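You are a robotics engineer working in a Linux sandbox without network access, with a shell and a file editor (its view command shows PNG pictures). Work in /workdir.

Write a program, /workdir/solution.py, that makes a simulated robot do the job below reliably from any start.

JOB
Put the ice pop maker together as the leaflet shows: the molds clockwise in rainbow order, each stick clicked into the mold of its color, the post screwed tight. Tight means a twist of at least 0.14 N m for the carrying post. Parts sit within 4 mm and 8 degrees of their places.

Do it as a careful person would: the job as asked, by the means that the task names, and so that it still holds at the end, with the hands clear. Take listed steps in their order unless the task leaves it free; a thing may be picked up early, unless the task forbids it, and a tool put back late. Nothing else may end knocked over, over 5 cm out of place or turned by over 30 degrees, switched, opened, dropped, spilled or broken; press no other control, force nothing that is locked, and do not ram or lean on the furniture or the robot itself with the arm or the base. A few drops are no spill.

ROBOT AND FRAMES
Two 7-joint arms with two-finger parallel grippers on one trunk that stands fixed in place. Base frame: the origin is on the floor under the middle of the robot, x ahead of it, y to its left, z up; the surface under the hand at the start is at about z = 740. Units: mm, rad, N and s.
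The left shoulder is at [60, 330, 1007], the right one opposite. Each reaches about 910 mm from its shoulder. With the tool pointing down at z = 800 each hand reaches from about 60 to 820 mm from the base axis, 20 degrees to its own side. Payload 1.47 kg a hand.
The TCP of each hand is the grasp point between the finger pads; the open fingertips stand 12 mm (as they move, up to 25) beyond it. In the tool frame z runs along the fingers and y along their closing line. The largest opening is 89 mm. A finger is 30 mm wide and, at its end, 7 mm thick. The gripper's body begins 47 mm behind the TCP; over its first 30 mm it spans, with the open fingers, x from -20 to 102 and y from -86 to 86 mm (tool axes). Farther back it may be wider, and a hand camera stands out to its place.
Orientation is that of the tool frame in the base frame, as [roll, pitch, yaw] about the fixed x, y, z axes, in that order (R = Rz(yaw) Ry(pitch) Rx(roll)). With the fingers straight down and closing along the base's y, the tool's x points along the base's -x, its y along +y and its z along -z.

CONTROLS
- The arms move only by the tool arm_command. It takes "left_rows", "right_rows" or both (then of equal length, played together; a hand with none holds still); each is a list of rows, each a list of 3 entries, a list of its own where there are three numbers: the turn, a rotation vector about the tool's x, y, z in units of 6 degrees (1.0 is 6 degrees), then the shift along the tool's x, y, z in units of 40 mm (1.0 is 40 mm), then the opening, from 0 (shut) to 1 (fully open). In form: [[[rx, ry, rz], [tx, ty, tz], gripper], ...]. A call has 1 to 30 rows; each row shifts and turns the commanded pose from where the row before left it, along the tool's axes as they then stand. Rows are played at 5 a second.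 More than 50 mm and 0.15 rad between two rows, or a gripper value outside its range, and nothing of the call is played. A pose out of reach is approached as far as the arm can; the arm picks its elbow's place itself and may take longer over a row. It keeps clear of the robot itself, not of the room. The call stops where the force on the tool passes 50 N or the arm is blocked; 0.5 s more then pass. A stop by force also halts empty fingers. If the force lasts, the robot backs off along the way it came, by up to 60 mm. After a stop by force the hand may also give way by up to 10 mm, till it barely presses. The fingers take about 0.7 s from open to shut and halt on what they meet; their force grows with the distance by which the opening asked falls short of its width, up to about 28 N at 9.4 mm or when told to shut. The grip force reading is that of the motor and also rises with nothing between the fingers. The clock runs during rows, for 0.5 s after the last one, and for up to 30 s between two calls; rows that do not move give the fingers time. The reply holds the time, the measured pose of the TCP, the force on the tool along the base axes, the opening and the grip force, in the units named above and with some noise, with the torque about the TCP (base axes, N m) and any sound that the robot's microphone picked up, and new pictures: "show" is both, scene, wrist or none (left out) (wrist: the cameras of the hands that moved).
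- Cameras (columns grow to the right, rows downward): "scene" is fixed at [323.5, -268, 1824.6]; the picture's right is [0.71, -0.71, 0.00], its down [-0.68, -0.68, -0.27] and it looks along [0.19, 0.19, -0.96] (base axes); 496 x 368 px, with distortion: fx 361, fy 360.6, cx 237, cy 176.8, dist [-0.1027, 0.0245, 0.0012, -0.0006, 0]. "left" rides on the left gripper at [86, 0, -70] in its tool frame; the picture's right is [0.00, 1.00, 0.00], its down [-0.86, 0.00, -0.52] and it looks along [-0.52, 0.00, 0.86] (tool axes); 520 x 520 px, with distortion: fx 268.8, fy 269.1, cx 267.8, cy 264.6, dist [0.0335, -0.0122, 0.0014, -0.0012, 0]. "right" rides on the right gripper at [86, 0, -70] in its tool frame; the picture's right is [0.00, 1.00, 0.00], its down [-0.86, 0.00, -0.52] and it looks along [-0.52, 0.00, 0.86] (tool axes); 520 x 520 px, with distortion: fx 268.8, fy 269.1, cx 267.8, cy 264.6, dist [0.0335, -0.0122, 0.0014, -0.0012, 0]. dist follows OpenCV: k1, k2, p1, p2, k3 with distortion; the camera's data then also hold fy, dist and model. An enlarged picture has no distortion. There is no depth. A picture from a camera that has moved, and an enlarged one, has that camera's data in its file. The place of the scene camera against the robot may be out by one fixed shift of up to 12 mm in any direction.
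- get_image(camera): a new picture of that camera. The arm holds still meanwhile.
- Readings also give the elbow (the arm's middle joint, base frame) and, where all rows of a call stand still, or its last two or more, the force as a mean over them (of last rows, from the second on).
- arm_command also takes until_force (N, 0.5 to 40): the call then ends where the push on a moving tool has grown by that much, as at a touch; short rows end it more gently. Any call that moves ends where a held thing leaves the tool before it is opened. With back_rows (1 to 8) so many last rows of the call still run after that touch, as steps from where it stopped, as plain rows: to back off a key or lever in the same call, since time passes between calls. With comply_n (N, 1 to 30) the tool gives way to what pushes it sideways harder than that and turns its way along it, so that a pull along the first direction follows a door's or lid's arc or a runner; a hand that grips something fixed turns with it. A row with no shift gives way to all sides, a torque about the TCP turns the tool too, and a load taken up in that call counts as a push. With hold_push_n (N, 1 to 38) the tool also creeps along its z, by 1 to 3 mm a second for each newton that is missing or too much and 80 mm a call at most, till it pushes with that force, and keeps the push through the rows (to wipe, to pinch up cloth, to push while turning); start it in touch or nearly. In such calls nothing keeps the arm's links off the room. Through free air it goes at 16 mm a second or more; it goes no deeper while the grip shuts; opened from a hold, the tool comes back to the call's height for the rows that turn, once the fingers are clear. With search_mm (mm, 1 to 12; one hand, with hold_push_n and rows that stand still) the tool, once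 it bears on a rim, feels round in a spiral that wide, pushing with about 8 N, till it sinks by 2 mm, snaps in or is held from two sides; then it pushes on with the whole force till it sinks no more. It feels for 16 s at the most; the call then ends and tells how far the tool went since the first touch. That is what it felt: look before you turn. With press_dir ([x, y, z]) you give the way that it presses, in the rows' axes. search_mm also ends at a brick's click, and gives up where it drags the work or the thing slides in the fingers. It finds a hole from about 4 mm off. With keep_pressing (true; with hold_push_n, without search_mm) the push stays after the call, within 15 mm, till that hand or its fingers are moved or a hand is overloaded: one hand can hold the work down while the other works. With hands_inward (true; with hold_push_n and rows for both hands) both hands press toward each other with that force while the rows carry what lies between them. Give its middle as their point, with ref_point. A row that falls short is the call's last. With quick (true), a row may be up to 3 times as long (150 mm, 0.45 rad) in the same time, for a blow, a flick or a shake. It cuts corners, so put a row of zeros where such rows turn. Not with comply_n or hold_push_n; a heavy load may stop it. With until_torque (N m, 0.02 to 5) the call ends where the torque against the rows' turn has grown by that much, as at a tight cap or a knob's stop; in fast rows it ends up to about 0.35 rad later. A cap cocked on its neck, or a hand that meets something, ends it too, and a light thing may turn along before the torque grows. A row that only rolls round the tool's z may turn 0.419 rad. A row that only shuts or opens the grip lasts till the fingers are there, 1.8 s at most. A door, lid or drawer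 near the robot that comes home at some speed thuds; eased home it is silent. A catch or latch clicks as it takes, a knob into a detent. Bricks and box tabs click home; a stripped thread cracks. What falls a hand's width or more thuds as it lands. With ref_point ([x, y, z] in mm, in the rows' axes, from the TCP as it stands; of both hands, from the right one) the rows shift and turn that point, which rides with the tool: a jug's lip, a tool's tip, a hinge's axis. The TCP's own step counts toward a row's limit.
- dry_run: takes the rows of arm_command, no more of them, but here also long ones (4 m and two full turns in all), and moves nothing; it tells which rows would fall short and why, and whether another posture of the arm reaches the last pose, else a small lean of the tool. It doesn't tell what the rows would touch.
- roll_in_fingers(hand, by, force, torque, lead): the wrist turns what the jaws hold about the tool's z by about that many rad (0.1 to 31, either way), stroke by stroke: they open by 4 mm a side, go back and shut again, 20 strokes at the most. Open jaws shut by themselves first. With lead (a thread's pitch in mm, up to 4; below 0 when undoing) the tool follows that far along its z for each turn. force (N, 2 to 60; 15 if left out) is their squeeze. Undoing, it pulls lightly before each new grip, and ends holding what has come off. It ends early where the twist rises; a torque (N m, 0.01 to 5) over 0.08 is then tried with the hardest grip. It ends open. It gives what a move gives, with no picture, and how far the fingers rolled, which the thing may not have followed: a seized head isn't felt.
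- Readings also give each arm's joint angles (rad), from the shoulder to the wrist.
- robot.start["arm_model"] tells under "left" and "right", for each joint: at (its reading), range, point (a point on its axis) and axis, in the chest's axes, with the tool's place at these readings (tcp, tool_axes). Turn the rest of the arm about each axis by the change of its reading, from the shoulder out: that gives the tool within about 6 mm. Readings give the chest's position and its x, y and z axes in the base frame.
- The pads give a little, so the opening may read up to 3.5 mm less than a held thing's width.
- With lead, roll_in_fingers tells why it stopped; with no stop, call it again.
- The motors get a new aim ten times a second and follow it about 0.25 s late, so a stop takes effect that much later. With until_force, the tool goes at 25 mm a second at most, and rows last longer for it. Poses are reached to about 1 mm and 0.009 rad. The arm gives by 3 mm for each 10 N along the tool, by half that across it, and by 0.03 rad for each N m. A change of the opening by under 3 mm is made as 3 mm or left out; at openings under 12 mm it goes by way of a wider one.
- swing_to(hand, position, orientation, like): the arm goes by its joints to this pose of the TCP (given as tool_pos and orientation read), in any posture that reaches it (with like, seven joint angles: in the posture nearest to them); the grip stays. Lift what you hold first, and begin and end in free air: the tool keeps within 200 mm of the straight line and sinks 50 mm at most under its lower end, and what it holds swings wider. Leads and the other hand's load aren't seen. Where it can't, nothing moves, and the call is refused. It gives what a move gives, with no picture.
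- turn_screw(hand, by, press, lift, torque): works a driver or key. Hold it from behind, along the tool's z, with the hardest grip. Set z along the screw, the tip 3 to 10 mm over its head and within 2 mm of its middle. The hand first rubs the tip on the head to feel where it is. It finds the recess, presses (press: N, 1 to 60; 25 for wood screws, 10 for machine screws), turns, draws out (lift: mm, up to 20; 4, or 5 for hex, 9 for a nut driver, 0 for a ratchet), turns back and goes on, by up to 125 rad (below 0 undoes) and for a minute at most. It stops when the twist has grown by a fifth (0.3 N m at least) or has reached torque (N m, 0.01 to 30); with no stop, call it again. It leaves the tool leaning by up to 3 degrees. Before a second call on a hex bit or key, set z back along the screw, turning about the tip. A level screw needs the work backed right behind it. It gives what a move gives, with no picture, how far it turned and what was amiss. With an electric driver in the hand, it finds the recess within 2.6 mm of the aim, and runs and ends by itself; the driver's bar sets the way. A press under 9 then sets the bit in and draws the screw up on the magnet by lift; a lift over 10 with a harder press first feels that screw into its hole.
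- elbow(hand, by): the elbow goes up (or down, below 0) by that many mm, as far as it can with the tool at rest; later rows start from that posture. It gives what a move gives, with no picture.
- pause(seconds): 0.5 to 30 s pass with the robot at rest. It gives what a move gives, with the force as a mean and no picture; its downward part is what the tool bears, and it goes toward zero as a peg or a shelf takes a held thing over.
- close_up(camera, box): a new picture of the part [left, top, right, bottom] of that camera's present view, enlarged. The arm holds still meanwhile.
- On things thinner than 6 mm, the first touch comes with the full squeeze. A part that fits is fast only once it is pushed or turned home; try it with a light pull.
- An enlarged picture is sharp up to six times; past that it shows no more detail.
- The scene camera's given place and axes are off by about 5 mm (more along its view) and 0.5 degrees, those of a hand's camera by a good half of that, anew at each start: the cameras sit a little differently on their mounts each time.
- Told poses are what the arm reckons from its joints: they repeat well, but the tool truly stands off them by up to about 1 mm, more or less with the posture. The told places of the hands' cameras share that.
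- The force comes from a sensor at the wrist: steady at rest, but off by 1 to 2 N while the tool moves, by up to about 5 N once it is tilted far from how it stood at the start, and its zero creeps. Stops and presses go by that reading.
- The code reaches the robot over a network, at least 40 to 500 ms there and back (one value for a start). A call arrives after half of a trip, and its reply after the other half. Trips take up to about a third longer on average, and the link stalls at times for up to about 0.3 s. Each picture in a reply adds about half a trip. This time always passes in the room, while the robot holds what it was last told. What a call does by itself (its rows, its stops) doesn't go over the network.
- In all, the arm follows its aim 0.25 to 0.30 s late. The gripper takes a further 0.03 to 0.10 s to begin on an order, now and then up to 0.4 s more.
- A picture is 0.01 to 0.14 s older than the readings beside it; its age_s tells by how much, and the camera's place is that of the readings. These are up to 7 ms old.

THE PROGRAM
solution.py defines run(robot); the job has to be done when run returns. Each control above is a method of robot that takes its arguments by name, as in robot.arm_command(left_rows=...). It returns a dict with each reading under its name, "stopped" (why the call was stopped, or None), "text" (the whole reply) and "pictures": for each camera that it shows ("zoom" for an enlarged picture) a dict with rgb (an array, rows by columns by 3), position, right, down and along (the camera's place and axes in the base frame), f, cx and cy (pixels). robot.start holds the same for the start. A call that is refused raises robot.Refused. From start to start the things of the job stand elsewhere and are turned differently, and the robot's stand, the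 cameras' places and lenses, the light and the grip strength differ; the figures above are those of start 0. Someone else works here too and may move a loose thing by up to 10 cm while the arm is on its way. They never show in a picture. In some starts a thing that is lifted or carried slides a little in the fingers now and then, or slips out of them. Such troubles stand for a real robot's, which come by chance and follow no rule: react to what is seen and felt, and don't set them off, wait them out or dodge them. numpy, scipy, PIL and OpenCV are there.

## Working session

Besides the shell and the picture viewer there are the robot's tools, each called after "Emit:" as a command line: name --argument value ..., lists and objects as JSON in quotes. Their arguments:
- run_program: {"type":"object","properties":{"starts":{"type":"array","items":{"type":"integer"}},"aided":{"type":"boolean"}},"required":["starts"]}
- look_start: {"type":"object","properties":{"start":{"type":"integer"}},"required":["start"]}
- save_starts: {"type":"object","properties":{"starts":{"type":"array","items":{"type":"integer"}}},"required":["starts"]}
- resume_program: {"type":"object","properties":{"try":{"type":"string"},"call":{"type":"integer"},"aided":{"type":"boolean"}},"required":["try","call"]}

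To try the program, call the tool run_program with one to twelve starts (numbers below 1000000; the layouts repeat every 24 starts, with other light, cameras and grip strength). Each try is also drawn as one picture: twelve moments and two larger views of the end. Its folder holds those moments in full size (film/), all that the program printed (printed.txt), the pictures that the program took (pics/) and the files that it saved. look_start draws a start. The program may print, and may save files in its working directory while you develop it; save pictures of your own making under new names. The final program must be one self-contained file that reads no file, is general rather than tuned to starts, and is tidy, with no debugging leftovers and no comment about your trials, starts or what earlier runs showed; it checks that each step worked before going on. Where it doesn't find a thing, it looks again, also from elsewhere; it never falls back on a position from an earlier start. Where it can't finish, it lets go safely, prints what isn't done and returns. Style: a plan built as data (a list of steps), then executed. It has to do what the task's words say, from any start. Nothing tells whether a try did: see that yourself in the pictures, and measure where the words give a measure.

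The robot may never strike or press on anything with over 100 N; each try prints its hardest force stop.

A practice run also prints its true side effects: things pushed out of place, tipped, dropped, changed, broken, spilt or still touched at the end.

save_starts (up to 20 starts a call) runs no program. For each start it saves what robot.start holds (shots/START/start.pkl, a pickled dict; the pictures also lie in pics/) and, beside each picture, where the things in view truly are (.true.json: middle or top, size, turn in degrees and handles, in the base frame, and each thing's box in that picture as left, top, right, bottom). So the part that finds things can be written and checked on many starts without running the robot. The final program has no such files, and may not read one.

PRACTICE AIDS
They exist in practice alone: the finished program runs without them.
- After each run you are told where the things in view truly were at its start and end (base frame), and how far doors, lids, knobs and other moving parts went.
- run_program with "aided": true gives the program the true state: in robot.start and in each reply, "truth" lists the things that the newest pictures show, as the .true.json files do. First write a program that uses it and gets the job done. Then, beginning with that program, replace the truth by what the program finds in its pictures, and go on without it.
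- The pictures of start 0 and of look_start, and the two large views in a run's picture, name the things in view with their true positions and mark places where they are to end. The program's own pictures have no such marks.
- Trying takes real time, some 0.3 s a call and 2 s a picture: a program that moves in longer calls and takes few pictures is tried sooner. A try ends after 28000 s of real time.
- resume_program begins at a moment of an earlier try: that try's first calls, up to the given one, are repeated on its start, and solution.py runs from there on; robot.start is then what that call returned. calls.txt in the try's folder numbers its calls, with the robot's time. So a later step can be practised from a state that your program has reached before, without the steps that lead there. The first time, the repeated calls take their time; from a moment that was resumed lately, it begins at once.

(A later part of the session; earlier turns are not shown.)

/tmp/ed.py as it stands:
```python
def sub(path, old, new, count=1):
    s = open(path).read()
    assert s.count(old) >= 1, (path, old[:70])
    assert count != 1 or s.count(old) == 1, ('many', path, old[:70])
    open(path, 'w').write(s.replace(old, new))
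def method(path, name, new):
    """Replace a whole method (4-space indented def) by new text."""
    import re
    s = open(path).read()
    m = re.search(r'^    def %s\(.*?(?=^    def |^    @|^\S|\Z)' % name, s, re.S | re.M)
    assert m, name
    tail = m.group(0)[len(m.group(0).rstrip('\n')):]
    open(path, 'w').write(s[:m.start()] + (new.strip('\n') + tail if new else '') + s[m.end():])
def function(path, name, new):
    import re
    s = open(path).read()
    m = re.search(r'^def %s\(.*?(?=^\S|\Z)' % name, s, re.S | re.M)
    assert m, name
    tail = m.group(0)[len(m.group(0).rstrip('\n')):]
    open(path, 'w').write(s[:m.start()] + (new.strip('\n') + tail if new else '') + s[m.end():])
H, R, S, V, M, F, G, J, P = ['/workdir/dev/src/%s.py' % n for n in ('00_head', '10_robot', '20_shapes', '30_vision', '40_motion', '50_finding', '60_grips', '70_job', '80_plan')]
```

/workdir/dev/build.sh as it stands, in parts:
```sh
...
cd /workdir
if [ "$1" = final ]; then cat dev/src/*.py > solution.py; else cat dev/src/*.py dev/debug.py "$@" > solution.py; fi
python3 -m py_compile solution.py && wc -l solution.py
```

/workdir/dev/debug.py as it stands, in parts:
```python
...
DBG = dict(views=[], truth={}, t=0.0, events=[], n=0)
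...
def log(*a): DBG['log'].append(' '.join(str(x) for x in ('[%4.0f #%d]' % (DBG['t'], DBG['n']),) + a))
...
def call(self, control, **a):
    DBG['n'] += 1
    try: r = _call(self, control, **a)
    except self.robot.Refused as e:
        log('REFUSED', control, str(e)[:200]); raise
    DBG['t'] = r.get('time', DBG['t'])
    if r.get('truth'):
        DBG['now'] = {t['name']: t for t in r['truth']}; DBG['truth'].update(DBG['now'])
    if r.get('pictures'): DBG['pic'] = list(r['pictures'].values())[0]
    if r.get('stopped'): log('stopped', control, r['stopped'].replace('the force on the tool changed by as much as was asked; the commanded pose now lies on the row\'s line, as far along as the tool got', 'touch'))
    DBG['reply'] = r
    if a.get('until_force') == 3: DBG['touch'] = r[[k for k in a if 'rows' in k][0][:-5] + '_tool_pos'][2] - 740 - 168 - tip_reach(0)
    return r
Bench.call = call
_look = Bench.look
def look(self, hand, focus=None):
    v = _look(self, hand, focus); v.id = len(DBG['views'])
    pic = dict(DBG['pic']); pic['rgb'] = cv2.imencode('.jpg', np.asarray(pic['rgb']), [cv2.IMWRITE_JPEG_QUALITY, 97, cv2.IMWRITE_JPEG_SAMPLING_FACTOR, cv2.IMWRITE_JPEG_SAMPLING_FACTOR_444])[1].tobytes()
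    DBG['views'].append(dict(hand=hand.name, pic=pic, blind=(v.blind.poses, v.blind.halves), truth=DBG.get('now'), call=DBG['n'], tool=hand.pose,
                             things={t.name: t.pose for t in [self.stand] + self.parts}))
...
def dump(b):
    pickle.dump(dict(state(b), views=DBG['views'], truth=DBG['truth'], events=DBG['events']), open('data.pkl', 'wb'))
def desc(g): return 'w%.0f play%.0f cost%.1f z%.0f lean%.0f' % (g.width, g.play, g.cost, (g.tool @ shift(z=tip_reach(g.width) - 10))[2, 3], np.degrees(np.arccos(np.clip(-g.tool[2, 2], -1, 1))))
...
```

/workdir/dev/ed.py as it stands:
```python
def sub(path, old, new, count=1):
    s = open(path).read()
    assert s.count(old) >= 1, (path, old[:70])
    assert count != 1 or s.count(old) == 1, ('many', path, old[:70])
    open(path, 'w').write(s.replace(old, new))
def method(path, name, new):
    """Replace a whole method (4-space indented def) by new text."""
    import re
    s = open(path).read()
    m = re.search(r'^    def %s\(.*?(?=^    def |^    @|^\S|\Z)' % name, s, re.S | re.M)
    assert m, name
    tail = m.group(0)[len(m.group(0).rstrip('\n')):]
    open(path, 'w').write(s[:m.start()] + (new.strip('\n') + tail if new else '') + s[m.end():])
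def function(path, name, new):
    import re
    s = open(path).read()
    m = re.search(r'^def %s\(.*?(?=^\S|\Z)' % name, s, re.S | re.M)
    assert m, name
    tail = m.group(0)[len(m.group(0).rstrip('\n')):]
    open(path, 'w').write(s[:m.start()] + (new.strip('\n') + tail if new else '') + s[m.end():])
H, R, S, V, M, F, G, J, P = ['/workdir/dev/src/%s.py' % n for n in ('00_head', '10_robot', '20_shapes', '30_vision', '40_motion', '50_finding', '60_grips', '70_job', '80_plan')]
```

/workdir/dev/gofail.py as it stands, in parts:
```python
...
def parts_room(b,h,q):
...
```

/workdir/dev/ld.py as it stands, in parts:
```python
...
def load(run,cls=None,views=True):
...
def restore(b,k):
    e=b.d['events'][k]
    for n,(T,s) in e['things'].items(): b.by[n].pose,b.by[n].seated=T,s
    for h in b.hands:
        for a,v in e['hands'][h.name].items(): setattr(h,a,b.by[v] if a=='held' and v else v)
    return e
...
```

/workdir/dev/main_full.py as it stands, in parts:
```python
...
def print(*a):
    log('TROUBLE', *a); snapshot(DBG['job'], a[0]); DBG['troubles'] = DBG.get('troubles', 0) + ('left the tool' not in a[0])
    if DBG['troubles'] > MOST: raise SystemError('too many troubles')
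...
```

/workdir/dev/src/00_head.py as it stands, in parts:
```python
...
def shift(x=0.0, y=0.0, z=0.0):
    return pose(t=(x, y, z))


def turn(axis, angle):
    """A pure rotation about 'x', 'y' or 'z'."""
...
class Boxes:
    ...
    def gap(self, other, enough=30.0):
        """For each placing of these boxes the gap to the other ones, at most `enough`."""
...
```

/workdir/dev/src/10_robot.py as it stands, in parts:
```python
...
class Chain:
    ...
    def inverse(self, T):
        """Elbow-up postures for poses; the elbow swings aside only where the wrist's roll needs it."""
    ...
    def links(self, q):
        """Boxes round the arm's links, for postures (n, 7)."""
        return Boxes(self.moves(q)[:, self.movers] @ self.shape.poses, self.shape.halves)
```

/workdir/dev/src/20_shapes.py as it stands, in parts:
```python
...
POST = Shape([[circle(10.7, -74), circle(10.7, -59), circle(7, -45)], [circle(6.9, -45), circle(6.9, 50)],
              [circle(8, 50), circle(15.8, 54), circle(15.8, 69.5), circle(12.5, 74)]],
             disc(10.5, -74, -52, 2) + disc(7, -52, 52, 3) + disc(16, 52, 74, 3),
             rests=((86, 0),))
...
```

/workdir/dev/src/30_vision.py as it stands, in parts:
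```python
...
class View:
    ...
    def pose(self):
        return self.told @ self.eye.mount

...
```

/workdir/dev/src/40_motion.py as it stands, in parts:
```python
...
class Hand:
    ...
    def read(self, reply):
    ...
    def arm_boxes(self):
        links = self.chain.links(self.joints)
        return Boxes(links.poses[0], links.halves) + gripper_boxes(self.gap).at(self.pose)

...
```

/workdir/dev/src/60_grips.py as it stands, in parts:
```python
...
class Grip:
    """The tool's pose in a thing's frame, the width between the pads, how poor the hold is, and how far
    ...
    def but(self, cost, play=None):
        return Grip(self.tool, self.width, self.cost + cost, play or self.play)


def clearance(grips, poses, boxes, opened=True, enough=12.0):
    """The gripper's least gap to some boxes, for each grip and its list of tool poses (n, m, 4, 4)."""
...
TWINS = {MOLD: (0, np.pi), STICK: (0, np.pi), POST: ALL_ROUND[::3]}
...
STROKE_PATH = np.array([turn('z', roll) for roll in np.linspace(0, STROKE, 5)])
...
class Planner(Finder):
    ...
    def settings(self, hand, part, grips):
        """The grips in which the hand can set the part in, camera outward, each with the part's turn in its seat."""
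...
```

```bash
cd /workdir && cat dev/src/30_vision.py
```

```text
# ---------------------------------------------------------------- seeing

TINTS = {'red': (8, 24, 0.6), 'orange': (61, 13, 0.72), 'yellow': (85, 11, 0.62),
         'green': (126, 24, 0.42), 'blue': (216, 24, 0.4)}
WOOD_TINT = np.array([0.19, 0.31, -0.25])
GLOSS = 0.45  # the worth of an edge without the part's colour, which a glossy side loses when seen at a slant
SHARP = 0.06  # the change of colour, as a share of the brightness, from which on an edge is clear


def step_up(x, width):
    return np.clip(0.5 + x / width, 0, 1)


class Eye:
    """What is known of one hand camera: how it sits on its mount, and what white looks like to it."""

    def __init__(self):
        self.mount = np.eye(4)
        self.white = None


class View:
    """One picture without distortion, with the robot's own parts that may be in the way."""

    def __init__(self, picture, eye, blind):
        self.eye, self.blind = eye, blind
        self.f, self.centre = picture['f'], np.array([picture['cx'], picture['cy']])
        self.told = frame(picture['along'], picture['right'], picture['position'])
        rgb = np.asarray(picture['rgb'])
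        if 'dist' in picture:
            K = np.array([[self.f, 0, self.centre[0]], [0, picture['fy'], self.centre[1]], [0, 0, 1]])
            ideal = np.array([K[0], [0, self.f, self.centre[1]], K[2]])
            grid = cv2.initUndistortRectifyMap(K, np.array(picture['dist']), None, ideal, rgb.shape[1::-1], cv2.CV_32FC1)
            rgb = cv2.remap(rgb, *grid, cv2.INTER_LINEAR, borderMode=cv2.BORDER_REPLICATE)
        self.size = np.array(rgb.shape[1::-1])
        self.smooth = cv2.GaussianBlur(rgb.astype(np.float32), (0, 0), 0.9) + 4
        logs = np.log(self.smooth)
        self.tint = np.dstack([logs[..., 0] - logs[..., 1], logs[..., 1] - logs[..., 2], logs.mean(2)])
        self.cues = {}
        if eye.white is None:
            eye.white = self.wood() - WOOD_TINT

    def wood(self):
        """The middle tint of all that is about as brown as wood."""
        tints = self.tint[::4, ::4].reshape(-1, 3)
        return np.median(tints[(np.abs(tints[:, :2] - (0.25, 0.42)) < (0.15, 0.22)).all(1)], axis=0)

    @property
    def pose(self):
        return self.told @ self.eye.mount

    def project(self, points):
        T = self.pose
        seen = (points - T[:3, 3]) @ T[:3, :3]
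        depth = np.maximum(seen[..., 2], 1)
        return self.centre + self.f * seen[..., :2] / depth[..., None], depth

    def ground(self, pixels, z):
        """Where the rays through the pixels meet the level z."""
        T = self.pose
        rays = np.insert((np.asarray(pixels) - self.centre) / self.f, 2, 1, axis=-1) @ T[:3, :3].T
        return T[:3, 3] + rays * ((z - T[2, 3]) / np.minimum(rays[..., 2:], -0.05))

    def shows(self, points, screens=Boxes()):
        pixels, depth = self.project(points)
        inside = (pixels > 2).all(1) & (pixels < self.size - 3).all(1) & (depth > 20)
        return inside & ~(self.blind + screens).hide(self.pose[:3, 3], points)

    def cue(self, name):
        """How much each pixel looks like the named colour or stuff, from 0 to 1."""
        if name not in self.cues:
            u, v, light = np.moveaxis(self.tint - self.eye.white.astype(np.float32), 2, 0)
            strength = np.hypot(u, v)
            if name in TINTS:
                hue, spread, least = TINTS[name]
                off = np.abs((np.degrees(np.arctan2(v, u)) - hue + 180) % 360 - 180)
                if name == 'orange':
                    least = least - 0.2 * np.clip(light + 0.5, -0.6, 0.4)
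                like = step_up(spread - off, 6) * step_up(strength - least, 0.2)
            elif name == 'wood':
                like = step_up(u + v - 0.28, 0.15) * step_up(0.8 - strength, 0.1) * step_up(0.15 - np.abs(u - 0.55 * v), 0.1)
            elif name == 'board':
                like = step_up(-0.07 - u - v, 0.08) * step_up(0.38 - strength, 0.1) * step_up(0.2 - np.abs(u - v), 0.1)
            elif name == 'white':
                like = step_up(0.17 - strength, 0.12) * step_up(u + v + 0.08, 0.08) * step_up(light + 0.7, 0.3)
            else:
                like = step_up(0.2 - strength, 0.2) * step_up(-0.62 - light, 0.6)
            self.cues[name] = like.astype(np.float32)
        return self.cues[name]


def sample(image, pixels):
    pixels = np.asarray(pixels, np.float32)
    return cv2.remap(image, pixels[..., 0], pixels[..., 1], cv2.INTER_LINEAR, borderMode=cv2.BORDER_REPLICATE)


def hull_of(pixels):
    return cv2.convexHull(pixels.astype(np.float32), returnPoints=False)[:, 0]


def outline(view, shape, T, screens):
    """The shape's edges that the view should show: points, outward normals in the picture, and rim signs."""
    eye = view.pose[:3, 3]
    facing = T[:3, 2] @ unit(eye - T[:3, 3]) > 0.3
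    hulls, rows = [], []
    for body, sign in [(solid, 0) for solid in shape.solids] + list(shape.rims if facing else ()):
        points = placed(T, body)
        pixels, depth = view.project(points)
        order = hull_of(pixels)
        points, pixels = points[order], pixels[order]
        sides = np.roll(pixels, -1, 0) - pixels
        lengths = np.linalg.norm(sides, axis=1) + 1e-6
        normals = sides[:, ::-1] * (1, -1) / lengths[:, None]
        ends = np.cumsum(lengths)
        along = np.arange(0, ends[-1], max(3.0, shape.span / 50 * view.f / depth.mean(), ends[-1] / 300))
        k = np.minimum(np.searchsorted(ends, along, 'right'), len(ends) - 1)
        share = (1 - (ends[k] - along) / lengths[k])[:, None]
        rows.append((points[k] + share * (np.roll(points, -1, 0) - points)[k], normals[k], np.full(len(k), sign)))
        if not sign:
            hulls.append((normals, (normals * pixels).sum(1)))
    points, normals, signs = (np.concatenate(column) for column in zip(*rows))
    keep = view.shows(points, screens + shape.screens.at(T))
    beyond = view.project(points)[0] + 2 * normals
    for sides, offsets in hulls:
        keep &= (signs != 0) | (beyond @ sides.T > offsets).any(1)
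    return points[keep], normals[keep], signs[keep]


def edges(view, shape, cue, T, screens, reach):
    """Seeks the real edges within `reach` mm of the outline.

    Gives the outline's points, the way in which each may be off, by how much, and how clear the edge is."""
    points, normals, signs = outline(view, shape, T, screens)
    if not len(points):
        return points, points, signs, signs
    pixels, depth = view.project(points)
    scale = view.f / depth
    radius = max(2.0, min(reach * scale.mean(), 60.0))
    steps = np.arange(-np.ceil(radius) - 3, np.ceil(radius) + 3.5)
    grid = pixels[:, None] + normals[:, None] * steps[:, None]
    like, rgb = sample(view.cue(cue), grid), sample(view.smooth, grid)
    change, level = rgb[:, 2:-4] - rgb[:, 4:-2], rgb[:, 3:-3].mean(2)
    shade = change.mean(2)
    slope = np.where(signs[:, None] == 0, np.linalg.norm(change - 0.6 * shade[..., None], axis=2) * 1.3,
                     np.maximum(signs[:, None] * shade, 0))
    inner, outer = (like[:, :-6] + like[:, 1:-5]) / 2, (like[:, 5:-1] + like[:, 6:]) / 2
    glossy = GLOSS * (cue in TINTS or cue == 'dark') * (1 - np.maximum(inner, outer))
    fitting = np.where(signs[:, None] == 0, np.clip((inner - outer) / 0.4, glossy, 1), 1)
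    peak, clear = fitting * slope, fitting * slope ** 2 / (slope ** 2 + (SHARP * level) ** 2)
    steps, rows = steps[3:-3], np.arange(len(points))
    k = np.clip((peak * np.exp(-0.5 * (steps / radius) ** 2)).argmax(1), 1, len(steps) - 2)
    a, b, c = peak[rows, k - 1], peak[rows, k], peak[rows, k + 1]
    off = steps[k] + np.clip(0.5 * (a - c) / np.minimum(a - 2 * b + c, -1e-6), -1, 1)
    ways = np.column_stack([normals, -((pixels - view.centre) * normals).sum(1) / view.f]) @ view.pose[:3, :3].T
    return points, ways, off / scale, clear[rows, k]


def motion(delta):
    return pose(Rot.from_rotvec(delta[3:]).as_matrix(), delta[:3])


def leverage(points, ways, F):
    """How a small shift and turn in the axes of F moves the points along their ways."""
    return np.hstack([ways @ F[:3, :3], np.cross(points - F[:3, 3], ways) @ F[:3, :3]])


FREE = (20, 20, 20, 0.6, 0.6, 0.6)
ON_TABLE = (30, 30, 0.001, 1e-5, 1e-5, 0.5)
RESTING = (15, 15, 6, 0.001, 0.001, 0.3)
ON_FLOOR = (15, 15, 0.15, 0.001, 0.001, 0.3)


def refine(views, shape, cue, T, screens, reaches, leeway=FREE, axes=None, eye=None):
    """Moves the pose till the outline lies on the pictures' edges, within the leeway along the given axes.

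    With an eye, the camera's place on its mount is adjusted too."""
    F = T if axes is None else axes
    stiffness = 3 / np.square(np.r_[leeway, (4, 4, 4, 0.008, 0.008, 0.008) if eye else ()])
    state, start = np.zeros(len(stiffness)), T
    if eye:
        state[6:] = np.r_[eye.mount[:3, 3], Rot.from_matrix(eye.mount[:3, :3]).as_rotvec()]
    for reach in reaches:
        rows = []
        for view in views:
            points, ways, off, clear = edges(view, shape, cue, T, screens, reach)
            J = leverage(points, ways, pose(F[:3, :3], F[:3, 3] + F[:3, :3] @ state[:3]))
            rows.append((np.hstack([J, -leverage(points, ways, view.pose)]) if eye else J, off, clear))
        J, off, clear = (np.concatenate(column) for column in zip(*rows))
        step = np.zeros(len(state))
        for _ in range(4):
            weights = clear / (1 + ((off - J @ step) / max(0.4, reach / 4)) ** 2)
            step = np.linalg.solve(J.T * weights @ J + np.diag(stiffness), J.T @ (weights * off) - stiffness * state)
        state += step
        T = F @ motion(state[:6]) @ inv(F) @ start
        if eye:
            eye.mount = motion(state[6:])
    return T


def support(views, shape, cue, T, screens, slack=1.0):
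    """The share of the outline that lies on real edges; a thing that is mostly hidden gets less."""
    hits = total = 0
    for view in views:
        _, _, off, clear = edges(view, shape, cue, T, screens, 2 * slack)
        pixel = view.project(T[:3, 3])[1] / view.f
        hits += (clear * np.exp(-0.5 * (off / np.hypot(slack, 0.6 * pixel)) ** 2)).sum()
        total += len(off)
    return hits / (total + 12)


def silhouette(view, solids, T, corner, zoom, size):
    mask = np.zeros((size, size), np.uint8)
    for solid in solids:
        pixels = (view.project(placed(T, solid))[0] - corner) * zoom
        cv2.fillConvexPoly(mask, np.round(pixels[hull_of(pixels)] * 8).astype(np.int32), 1, shift=3)
    return mask


def resting(shape, turned, floor):
    """The pose over the origin with this turn in which the shape just touches the floor."""
    return shift(z=floor - placed(turned, shape.points)[:, 2].min()) @ turned


def guesses(view, shape, cue, blob, screens, count):
    """The resting poses that best cover a blob of the picture, as (overlap, pose)."""
    rows, columns = np.nonzero(blob)
    middle, size = np.array([columns.mean(), rows.mean()]), 64
    zoom = size / (1.5 * shape.span * view.f / view.project(view.ground(middle, TABLE_Z + 30))[1])
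    corner = middle - size / 2 / zoom
    cells = corner + np.stack(np.meshgrid(np.arange(size), np.arange(size)), 2) / zoom
    wanted, found = sample(blob * view.cue(cue), cells), []
    for rest, sunk in [(rest, 0) for rest in shape.rests] + [(np.eye(4), shape.sinks)] * (shape.sinks > 0):
        height = resting(shape, rest, TABLE_Z + 6)[2, 3]
        level = max(height, TABLE_Z + 72 * (sunk > 0))
        known = view.shows(view.ground(cells.reshape(-1, 2), level), screens).reshape(size, size)
        for yaw in np.arange(0, 2 * np.pi, np.pi / 12)[:12 if abs(rest[2, 2]) > 0.99 else None]:
            T = shift(*view.ground(middle, height + 7 * (sunk > 0))) @ turn('z', yaw) @ rest
            moments = cv2.moments(silhouette(view, shape.solids[sunk:], T, corner, zoom, size), True)
            seen = corner + np.array([moments['m10'], moments['m01']]) / max(moments['m00'], 1) / zoom
            T[:3, 3] = view.ground(2 * middle - seen, T[2, 3])
            mask = silhouette(view, shape.solids[sunk:], T, corner, zoom, size)
            found.append(((mask * wanted).sum() / (np.maximum(mask * known, wanted).sum() + 1), T))
    return sorted(found, key=lambda guess: -guess[0])[:count]


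def blobs(view, cue, screens, near, within):
    """Patches of the cue's colour that have about the size of a part."""
    mask = cv2.morphologyEx((view.cue(cue) > 0.5).astype(np.uint8), cv2.MORPH_OPEN, np.ones((3, 3), np.uint8))
    mask[rows, columns] = view.shows(view.ground(np.column_stack([columns, rows]), TABLE_Z + 12), screens)
    count, labels, stats, middles = cv2.connectedComponentsWithStats(mask)
    for k in range(1, count):
        spot = view.ground(middles[k], TABLE_Z + 25)
        area = stats[k, cv2.CC_STAT_AREA] * (view.project(spot)[1] / view.f) ** 2
        if 400 < area < 14000 and np.linalg.norm((spot - near)[:2]) < within:
            yield labels == k


def laid_flat(shape, T):
    """The nearest pose in which the shape rests on a level surface, if one is near."""
    ups = np.array([(rest @ turn('z', spin))[2, :3] for rest in shape.rests for spin in (0, np.pi)]) @ T[:3, :3].T
    up = ups[ups[:, 2].argmax()]
    return [pose(Rot.from_rotvec(np.cross(up, UP)).as_matrix() @ T[:3, :3], T[:3, 3])] if up[2] > 0.96 else []


def height_of(shape, T):
    """How far the shape's lowest point is over the table."""
    return placed(T, shape.points)[:, 2].min() - TABLE_Z


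def settle(views, shape, cue, starts, screens, reaches):
    """Fits a loose part, and gives the best (support, pose).

    A pose counts more if it rests flat, more again right on the table or a board, and less if nothing bears it."""
    found = []

    def fit(start, bonus, *how):
        T = refine(views, shape, cue, start, screens, *how)
        afloat = min(height_of(shape, T) - BOARD_TOP, shape.boxes.at(T).gap(screens)[0])
        if -4 < height_of(shape, T) < 95:
            found.append((support(views, shape, cue, T, screens) + bonus - 0.006 * max(afloat - 3, 0), T))
        return T
    for start in starts:
        for flat in laid_flat(shape, fit(start, 0, reaches)) or laid_flat(shape, start):
            fit(flat, 0.03, (4, 3, 2, 2), RESTING, pose(t=flat[:3, 3]))
            for floor in (0, BOARD_TOP):
                level = flat[2, 3] - height_of(shape, flat) + floor
                lowered = pose(flat[:3, :3], views[-1].ground(views[-1].project(flat[:3, 3])[0], level))
                fit(lowered, 0.08, (6, 4, 3, 2, 2), ON_FLOOR, pose(t=lowered[:3, 3]))
    return max(found + [(0.0, None)], key=lambda fit: fit[0])


def lookalikes(T):
    """The pose itself, and the poses end for end and on the other side."""
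    level = frame(T[:3, 2], UP + (0.01, 0, 0), T[:3, 3])
    return [T, level @ turn('x', np.pi) @ inv(level) @ T, T @ turn('z', np.pi / 2)]


def search(views, shape, cue, screens, backdrop, near, within):
    """Seeks a mold or stick within a distance of a place. Gives the best (support, pose), or (0, None)."""
    seeds = [guess for view in views for blob in blobs(view, cue, backdrop, near, within)
             for guess in guesses(view, shape, cue, blob, screens, 4)]
    tried, rough = [], []
    for overlap, T in sorted(seeds, key=lambda seed: -seed[0]):
        if overlap > 0.25 and len(tried) < 12 and all(gap > 8 or angle > 0.2 for gap, angle in (apart(T, U) for U in tried)):
            tried.append(T)
            T = refine(views, shape, cue, T, screens, (14, 10, 6, 4), (20, 20, 10, 0.004, 0.004, 0.3), pose(t=T[:3, 3]))
            rough.append((support(views, shape, cue, T, screens, 2.5), T))
    rough = [T for _, T in sorted(rough, key=lambda fit: -fit[0])[:3]]
    return settle(views, shape, cue, rough + lookalikes(rough[0])[1:] if rough else [], screens, (8, 6, 4, 3, 2))


CELL = 4.0
MAP_X, MAP_Y = np.arange(200, 1100, CELL), np.arange(-800, 800, CELL)
MAP = np.stack(np.meshgrid(MAP_X, MAP_Y, indexing='ij'), 2)


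def top_view(views, cue, z, screens=Boxes()):
    """A map of the cue at level z, as a mean over the views, and where any of them sees."""
    points = np.insert(MAP, 2, z, axis=2)
    total, seen = np.zeros((2,) + MAP.shape[:2], np.float32)
    for view in views:
        shown = view.shows(points.reshape(-1, 3), screens).reshape(seen.shape)
        total += shown * sample(view.cue(cue), view.project(points)[0])
        seen += shown
    return total / np.maximum(seen, 1), seen > 0


def stamp(outline_points, yaw, margin):
    """A template of a flat convex outline: +1 inside and -1 in a margin round it, each part scaled to one."""
    reach = int((np.linalg.norm(outline_points[:, :2], axis=1).max() + margin) / CELL) + 1
    inside = np.zeros((2 * reach + 1,) * 2, np.uint8)
    cells = placed(turn('z', yaw), outline_points)[:, 1::-1] / CELL + reach
    cv2.fillConvexPoly(inside, np.round(cells[hull_of(cells)] * 8).astype(np.int32), 1, shift=3)
    rim = (cv2.distanceTransform(1 - inside, cv2.DIST_L2, 3) <= margin / CELL) & (inside == 0)
    return (inside / inside.sum() - rim / rim.sum()).astype(np.float32)


def best_stamps(cue_map, outline_points, yaws, margin, count):
    """The places and yaws at which a flat outline matches a map best, as poses on the table."""
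    scores = np.stack([cv2.filter2D(cue_map, -1, stamp(outline_points, yaw, margin), borderType=cv2.BORDER_CONSTANT)
                       for yaw in yaws])
    best, found = scores.max(0), []
    for _ in range(count):
        i, j = np.unravel_index(best.argmax(), best.shape)
        found.append(shift(*MAP[i, j], TABLE_Z) @ turn('z', yaws[scores[:, i, j].argmax()]))
        best[np.linalg.norm(MAP - MAP[i, j], axis=2) < 50] = -1
    return found


def best_fit(views, shape, cue, starts, screens, reaches, leeway=FREE, slack=1.0):
    """Refines each of the poses and gives the best (support, pose)."""
    poses = [refine(views, shape, cue, T, screens, reaches, leeway) for T in starts]
    return max(((support(views, shape, cue, T, screens, slack), T) for T in poses), key=lambda found: found[0])


def find_stand(views, screens):
    white, _ = top_view(views, 'white', TABLE_Z + POCKET_FLOOR)
    starts = [T @ turn('z', yaw) for T in best_stamps(white, STAND.points, [0], 16, 2)
              for yaw in np.arange(5) * 2 * np.pi / 25]
    return best_fit(views, STAND, 'white', starts, screens, (10, 7, 4, 2), ON_TABLE, 1.5)


def find_boards(views, screens):
    """Gives the (support, pose) of the rack and of the plain board."""
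    blue, _ = top_view(views, 'board', TABLE_Z + BOARD_TOP)
    spots = best_stamps(blue, BOARD.points, np.arange(0, np.pi, np.pi / 30), 20, 1)
    blue[np.abs(placed(inv(spots[0]), np.insert(MAP, 2, 0, axis=2))[..., :2] / (150, 130)).max(2) < 1] = 0
    spots += best_stamps(blue, BOARD.points, np.arange(0, np.pi, np.pi / 30), 20, 1)
    fits = [[best_fit(views, shape, 'board', [T @ turn('z', yaw) for yaw in (0, 0.12, -0.12, np.pi / 2)], screens,
                      (16, 12, 8, 5, 3, 2), ON_TABLE) for shape in (RACK, BOARD)] for T in spots]
    k = int(fits[1][0][0] + fits[0][1][0] > fits[0][0][0] + fits[1][1][0])
    return fits[k][0], fits[1 - k][1]


def find_post(views, screens, near, within):
    dark, _ = top_view(views, 'dark', TABLE_Z + 18, screens)
    dark[(np.linalg.norm(MAP - near[:2], axis=2) > within + 75) | (MAP[..., 0] < TABLE_EDGE + 20)] = 0
    spots = best_stamps(dark, rounded(9, 72, 4, 0), np.arange(0, np.pi, np.pi / 24), 12, 5)
    starts = [T @ shift(z=18) @ turn('x', tilt) for T in spots for tilt in (1.5, -1.5)]
    return best_fit(views, POST, 'dark', starts, screens, (14, 10, 7, 4, 2))


def find_table(views):
    """The far edge (x) and the right edge (y) of the table's wood; walls stand there."""
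    wood, seen = top_view(views, 'wood', TABLE_Z)
    wood = wood > 0.5
    rows, columns = (wood.sum(axis) > 0.15 * seen.sum(axis) + 8 for axis in (1, 0))
    return MAP_X[rows].max(), MAP_Y[columns].min()


def find_leaflet(views, screens, far, right):
    white, _ = top_view(views, 'white', TABLE_Z, screens)
    white[(MAP[..., 0] > far - 20) | (MAP[..., 1] < right + 20)] = 0
    spots = best_stamps(white, rounded(30, 210, 1, 0), np.linspace(-0.4, 0.4, 27), 20, 4)
    return best_fit(views, LEAFLET, 'white', [T @ shift(-30) for T in spots], screens, (30, 20, 12, 6, 3),
                    (60, 60, 1, 0.002, 0.002, 0.3), 2.0)


def find_cloth(views, screens):
    """Strips that cover the checked cloth, where red and white lie finely mixed."""
    for view in views:
        view.cues['cloth'] = step_up(np.minimum(*(cv2.blur(view.cue(cue), (15, 15)) for cue in ('red', 'white'))) - 0.1, 0.06)
    mixed = (top_view(views, 'cloth', TABLE_Z + 15, screens)[0] > 0.3).astype(np.uint8)
    mixed = cv2.morphologyEx(mixed, cv2.MORPH_CLOSE, np.ones((7, 7), np.uint8))
    cells = MAP[cv2.morphologyEx(mixed, cv2.MORPH_OPEN, np.ones((9, 9), np.uint8)) > 0]
    strips = [cells[cells[:, 0] // 16 == k] for k in np.unique(cells[:, 0] // 16)]
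    return Boxes.spanning(*[(s[:, 0].min() - 2, s[:, 0].max() + 2, s[:, 1].min(), s[:, 1].max(), TABLE_Z, TABLE_Z + 30)
                            for s in strips])
```

```bash
cd /workdir && cat > dev/e1.py <<'EOF'
exec(open('dev/ed.py').read())
sub('dev/debug.py', "    DBG['reply'] = r\n", """    DBG['reply'] = r
    DBG.setdefault('trace', []).append((DBG['n'], DBG['t'], control, self.left.joints, self.right.joints, max([len(v) for k, v in a.items() if 'rows' in k] + [0])))
    for line in r['text'].split('\\n'):
        if 'leant' in line or 'hardest press' in line and line != DBG.get('pressed'): log('LEANT', line[:200]); DBG['pressed'] = line
    if self.plates.halves.size and control in ('arm_command', 'swing_to'):
        g = self.right.chain.links(self.right.joints).gap(self.walls)[0]
        if g < 8: log('NEAR WALL %.0f' % g, control, self.right.joints.round(2).tolist())
""")
sub('dev/debug.py', "events=DBG['events'])", "events=DBG['events'], trace=DBG.get('trace'))")
EOF
python3 dev/e1.py
cat > dev/t8.py <<'EOF'
exec(open('dev/ld.py').read())
b=load('019_start20')
for k,e in enumerate(b.d['events']): print(k,e['why'][:60],e['call'])
v=b.d['views'][131]; print(v['hand'],v['call'],v['tool'].round(3).tolist()); print(b.right.chain.inverse(v['tool']))
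v=b.d['views'][132]; print(v['hand'],v['call'],v['tool'].round(3).tolist()); np.set_printoptions(precision=2); print(b.right.chain.inverse(v['tool']))
print(b.d['events'][0]['hands']['right'])
EOF
python3 dev/t8.py
```

```text
0 click the yellow stick into its mold: the right arm was stop 452
1 click the yellow stick into its mold: the stand is not where 463
left 442 [[0.121, 0.96, 0.252, 407.6], [0.556, 0.145, -0.818, 120.6], [-0.822, 0.24, -0.516, 1006.6], [0.0, 0.0, 0.0, 1.0]]
(array([[ 1.2,  1.3,  0. ,  0.4, -1. ,  2.4, -0.7]]), array([False]))
right 443 [[-0.359, 0.9, 0.248, 447.1], [0.576, 0.005, 0.817, -37.2], [0.735, 0.436, -0.52, 926.2], [0.0, 0.0, 0.0, 1.0]]
(array([[ 1.27, -0.14, -0.8 ,  2.52,  1.68,  0.6 , -2.83]]), array([ True]))
{'joints': array([ 0.98, -0.45, -0.65,  2.63,  1.21,  0.58, -2.41]), 'gap': 88.8, 'pose': array([[ -0.28,   0.93,   0.23, 431.3 ],
       [  0.57,  -0.03,   0.82, -99.1 ],
       [  0.77,   0.37,  -0.53, 980.2 ],
       [  0.  ,   0.  ,   0.  ,   1.  ]]), 'grip': array([[  0.08,  -0.97,  -0.22,   4.23],
       [  0.33,   0.24,  -0.91,  16.93],
       [  0.94,   0.  ,   0.34, -41.7 ],
       [  0.  ,   0.  ,   0.  ,   1.  ]]), 'width': 14, 'held': None}
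```

```bash
cd /workdir && grep -n "TROUBLE\|REFUSED\|blocked" runs/019_start19/log.txt | cut -c1-220; sed -n 6,30p runs/019_start19/log.txt | cut -c1-200; sed -n 102,114p runs/019_start19/log.txt | cut -c1-200; cat dev/gofail.py
```

```text
19:[ 196 #92] TROUBLE screw the post tight: the post cannot be brought over its seat
23:[ 221 #109] TROUBLE screw the post tight: the left hand missed the stand
108:[ 868 #441] TROUBLE click the orange stick into its mold: there is no clear way for the right hand
109:[ 871 #442] stopped arm_command stopped in row 4 (right hand): the arm was blocked (hand on something outside); the commanded pose is now the measured one
138:[1039 #538] stopped swing_to stopped (right hand): the arm was blocked (forearm on something outside); the commanded pose is now the measured one
139:[1039 #538] TROUBLE click the green stick into its mold: the right arm was stopped: stopped (right hand): the arm was blocked (forearm on something outside); the commanded pose is now the measured one
158:[1156 #605] REFUSED swing_to it found no way there; nothing moved
[  77 #41] find_leaflet ['0.75 [816.3 139.2]']
[  77 #41] survey post [ 1.  -0.6  0.5] tilt 87/87; red mold [ 0.8 -0.2  0. ] tilt 0/0; orange mold [ 0.7 -0.1 -0. ] tilt 0/0; yellow mold [ 0.5 -0.1 -0. ] tilt 0/0; green mold [ 0.6 -0.1 -0. ] tilt 0
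[ 112 #45] located post err [-0.3  0.1 -0.2] tilt 87/87 ['18:0.86', '19:0.77']
[ 115 #47] stand True [20] [-0.1  0.1  0. ] [ 0. -0. -0.] err [ 0.6 -0.3  0. ] tilt 0/0
[ 115 #47] hold left w50 play7 cost0.2 z27 lean0 [ 0. -0. -1.]
[ 140 #60] stand True [23] [ 0.7 -0.7  0. ] [ 0.  -0.  -0.1] err [-0.2 -0.   0. ] tilt 0/0
[ 140 #60] slid left stand w50 play7 cost0.2 z27 lean0 [   0.2 -151.9    0. ] [-0.  0. -0.]
[ 140 #60] pick post left w14 play7 cost1.0 z-0 lean90 tilt 4
[ 157 #67] pass left w32 play6 cost0.3 z60 lean0 [504.8  30.1 856.2]
[ 166 #73] grip left [26, 27] gap 14.1 score  0.61 moved [ 0.2 -0.4  1. ] [-0.2 -0.3  0. ] err [-0.1 -0.6  0.4] tilt 65/65
[ 177 #81] grip right [28, 29] gap 31.8 score  0.71 moved [ 0.5 -0.  -0.6] [0.4 0.3 0.2] err [ 0.7 -0.9  0.1] tilt 65/65
[ 186 #85] stand True [30] [-0.   0.3 -0. ] [ 0. -0. -0.] err [0.1 0.1 0. ] tilt 0/0
[ 188 #86] hold left w50 play7 cost1.3 z27 lean36 [ 0.4  0.4 -0.8]
[ 196 #92] TROUBLE screw the post tight: the post cannot be brought over its seat
[ 205 #98] stand True [33] [ 0.1  0.1 -0. ] [ 0. -0. -0.] err [0.2 0.  0. ] tilt 0/0
[ 208 #100] stand True [34] [0.1 0.  0. ] [ 0. -0. -0.] err [ 0.3 -0.   0. ] tilt 0/0
[ 210 #101] hold left w50 play7 cost1.3 z27 lean36 [ 0.4  0.4 -0.8]
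[ 221 #109] TROUBLE screw the post tight: the left hand missed the stand
[ 223 #110] PUT DOWN post
[ 246 #123] located post err [ 0.3  0.1 -1. ] tilt 87/87 ['39:0.80', '40:0.83']
[ 253 #127] stand False [41] [0. 0. 0.] [ 0. -0.  0.] err [-80.7  -8.    0. ] tilt 0/0
[ 253 #128] find_stand ['0.83 [591.6  83.3]']
[ 257 #130] stand True [42, 43] [-0.1 -0.3 -0. ] [ 0. -0. -0.] err [ 0.2  0.3 -0. ] tilt 0/0
[ 257 #130] hold left w50 play7 cost0.2 z27 lean0 [ 0. -0. -1.]
[ 281 #143] stand True [46] [-0.1  0.6  0. ] [ 0.  -0.   0.1] err [ 0.7  0.5 -0. ] tilt 0/0
[ 811 #413] seat red stick True [121, 122] 0.74 [ 0.4 -0.1  1.4] [ 0.1  0.4 -0.5] err [ 0.3  0.8 -1.4] tilt 0/0
[ 820 #418] located orange stick err [-0.1  0.3  0.6] tilt 90/90 ['123:0.89', '124:0.71']
[ 820 #418] pick orange stick right w12 play7 cost6.1 z6 lean90 tilt 0
[ 835 #425] pass right w14 play7 cost0.9 z-31 lean150 [ 509.3 -130.   857.3]
[ 850 #431] grip right [127, 128] gap 14.4 score  0.70 moved [-0.   1.6 -0.6] [ 1.7 -1.1  0.9] err [ 0.5 -0.1  0. ] tilt 152/154
[ 861 #439] grip left [129, 130] gap 14.1 score  0.78 moved [-0.6  0.5  0.8] [ 1.8 -0.1 -0.5] err [-0.7 -0.1 -0.8] tilt 154/154
[ 868 #441] TROUBLE click the orange stick into its mold: there is no clear way for the right hand
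[ 871 #442] stopped arm_command stopped in row 4 (right hand): the arm was blocked (hand on something outside); the commanded pose is now the measured one
[ 876 #445] stand True [131] [-0.4 -0.   0. ] [-0.   0.   0.4] err [ 0.4  1.  -0.6] tilt 0/0
[ 876 #445] pass left w20 play6 cost0.0 z26 lean0 [440.2  -1.4 936.3]
[ 889 #451] grip left [132, 133] gap 14.1 score  0.74 moved [ 0.6  0.1 -1.1] [0.5 0.8 0.6] err [0.  1.2 0.2] tilt 93/93
[ 899 #459] grip right [134, 135] gap 18.9 score  0.69 moved [ 0.3  0.1 -0.9] [-0.2 -0.4 -0.4] err [-0.1  2.2 -0. ] tilt 94/93
[ 914 #466] grip right [137, 138] gap 18.9 score  0.60 moved [ 0.2 -0.9  1.4] [-0.5 -0.3 -0. ] err [-0.3 -0.3  0.4] tilt 0/0
exec(open('dev/ld.py').read())
import os
def parts_room(b,h,q):
    tool,links=h.tool_boxes().at(h.chain.forward(q)[0]),h.chain.links(q)
    names={t.name:t.boxes for t in [b.stand]+b.parts if t is not h.held and t.pose is not None}
    names.update(leaf=b.leaflet,walls=b.walls,troughs=b.troughs,table=b.table,cloth=b.cloth)
    out={}
    for k,v in names.items():
        for n,x in(('t',tool),('l',links)):
            g=x.gap(v).min()
            if g<18: out[n+':'+k]=round(g)
    for n,x,m in(('t',tool,15),('l',links,30)):
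        g=x.gap(h.other.arm_boxes(),70).min()-m
        if g<18: out[n+':arm']=round(g)
    return out
for d in sorted(glob.glob(f'runs/{sys.argv[1]}*')):
    b=load(os.path.basename(d))
    for k,e in enumerate(b.d['events']):
        if e['why']=='go':
            restore(b,k); h=getattr(b,e['goal'][0]); T=e['goal'][1]; q,ok=h.chain.inverse(T)
            L=[l for l in open(d+'/log.txt') if 'REFUSED' in l and abs(int(l.split('#')[1].split(']')[0])-e['call'])<5]
            print(d[-7:],e['call'],h.name,h.held and h.held.name,'from',h.pose[:3,3],parts_room(b,h,h.joints),'to',T[:3,3],ok,parts_room(b,h,q),'other',h.other.pose[:3,3],'refused',len(L))
```

```bash
cd /workdir && python3 dev/gofail.py 019; cat > dev/t8.py <<'EOF'
exec(open('dev/ld.py').read())
src=open('dev/gofail.py').read(); exec(src[src.index('def parts_room'):src.index('for d in')])
b=load('019_start19')
for k,e in enumerate(b.d['events']): print(k,e['why'][:70],e['call'])
restore(b,0); np.set_printoptions(precision=2)
h=b.right; part=h.held
print(b.stand.pose[:3,3], h.joints, b.left.joints, b.left.pose[:3,3])
S=b.settings(h,part,[Grip(h.grip,h.width)]); print(len(S))
g=Grip(h.grip,h.width).but(0,4.0)
for spin in TWINS[POST]:
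    T=b.stand.pose@part.seat@turn('z',spin)@h.grip
    work=T@STROKE_PATH
    q,ok=h.chain.inverse(np.vstack([[shift(z=45)@T],work]))
    print('%.2f'%spin,ok*1,q[:,6],q[:,2],'room',clearance([g],work[None],b.left.arm_boxes(),enough=60), parts_room(b,h,q[0]))
restore(b,3); print(b.right.joints,b.right.pose,b.left.pose, b.right.gap)
EOF
python3 dev/t8.py; sed -n 436,443p runs/019_start19/calls.txt
```

```text
start19 441 right None from [ 456.4 -234.9  917.7] {'l:walls': 2} to [ 380. -330. 1060.] [ True] {} other [ 469.9  330.6 1008.2] refused 0
0 screw the post tight: the post cannot be brought over its seat 92
1 screw the post tight: the left hand missed the stand 109
2 go 441
3 click the orange stick into its mold: there is no clear way for the ri 441
4 click the green stick into its mold: the right arm was stopped: stoppe 538
[510.12  75.09 740.  ] [ 0.06 -0.22 -0.06  2.15 -0.01  1.21  0.01] [ 0.88  0.5  -0.01  2.01 -0.82  0.92 -0.83] [463.   23.7 777.8]
0
-3.14 [1 1 1 1 1 1] [-0.51 -0.51  0.01  0.54  1.06  1.59] [0. 0. 0. 0. 0. 0.] room [17.35] {'t:arm': 3, 'l:arm': -40}
-2.62 [1 1 1 1 1 1] [-1.04 -1.04 -0.51  0.01  0.54  1.06] [0. 0. 0. 0. 0. 0.] room [18.17] {'t:arm': 4, 'l:arm': -38}
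-2.09 [1 1 1 1 1 1] [-1.56 -1.56 -1.04 -0.51  0.01  0.54] [0. 0. 0. 0. 0. 0.] room [19.74] {'t:arm': 2, 'l:arm': -37}
-1.57 [1 1 1 1 1 1] [-2.09 -2.09 -1.56 -1.04 -0.51  0.01] [0. 0. 0. 0. 0. 0.] room [20.23] {'t:arm': 5, 'l:arm': -36}
-1.05 [1 1 1 1 1 1] [-2.61 -2.61 -2.08 -1.56 -1.03 -0.51] [0. 0. 0. 0. 0. 0.] room [13.46] {'t:arm': -13, 'l:arm': -35}
-0.52 [1 1 1 1 1 1] [-2.87 -2.84 -2.6  -2.08 -1.55 -1.03] [0.8 0.8 0.  0.  0.  0. ] room [-9.43] {'t:arm': -43, 'l:arm': -24}
0.00 [1 1 1 1 1 1] [ 2.64  2.64 -2.83 -2.59 -2.07 -1.54] [0.  0.  0.8 0.  0.  0. ] room [-9.45] {'t:arm': -9, 'l:arm': -36}
0.52 [1 1 1 1 1 1] [ 2.12  2.12  2.64 -2.83 -2.59 -2.07] [0.  0.  0.  0.8 0.  0. ] room [-9.65] {'t:arm': 5, 'l:arm': -37}
1.05 [1 1 1 1 1 1] [ 1.59  1.6   2.12  2.65 -2.83 -2.59] [0.  0.  0.  0.  0.8 0. ] room [-9.96] {'t:arm': 2, 'l:arm': -39}
1.57 [1 1 1 1 1 1] [ 1.07  1.07  1.6   2.12  2.65 -2.83] [0.  0.  0.  0.  0.  0.8] room [-10.31] {'t:arm': 4, 'l:arm': -40}
2.09 [1 1 1 1 1 1] [0.54 0.54 1.07 1.59 2.12 2.64] [0. 0. 0. 0. 0. 0.] room [-0.82] {'t:arm': 3, 'l:arm': -40}
2.62 [1 1 1 1 1 1] [0.02 0.02 0.54 1.07 1.59 2.12] [0. 0. 0. 0. 0. 0.] room [16.31] {'t:arm': 6, 'l:arm': -40}
[-0.12 -0.17 -0.08  2.63  1.35  1.04  2.36] [[  -0.92    0.19    0.34  456.4 ]
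 [   0.39    0.46    0.8  -234.9 ]
 [   0.      0.87   -0.5   917.7 ]
 [   0.      0.      0.      1.  ]] [[   1.    -0.    -0.   469.9]
 [  -0.    -1.    -0.   330.6]
 [   0.     0.    -1.  1008.2]
 [   0.     0.     0.     1. ]] 88.8
436 859.6 s arm_command
437 861.1 s arm_command
438 861.2 s close_up
439 861.3 s close_up
440 865.0 s swing_to
441 868.1 s swing_to
442 871.1 s arm_command
443 874.7 s swing_to
```

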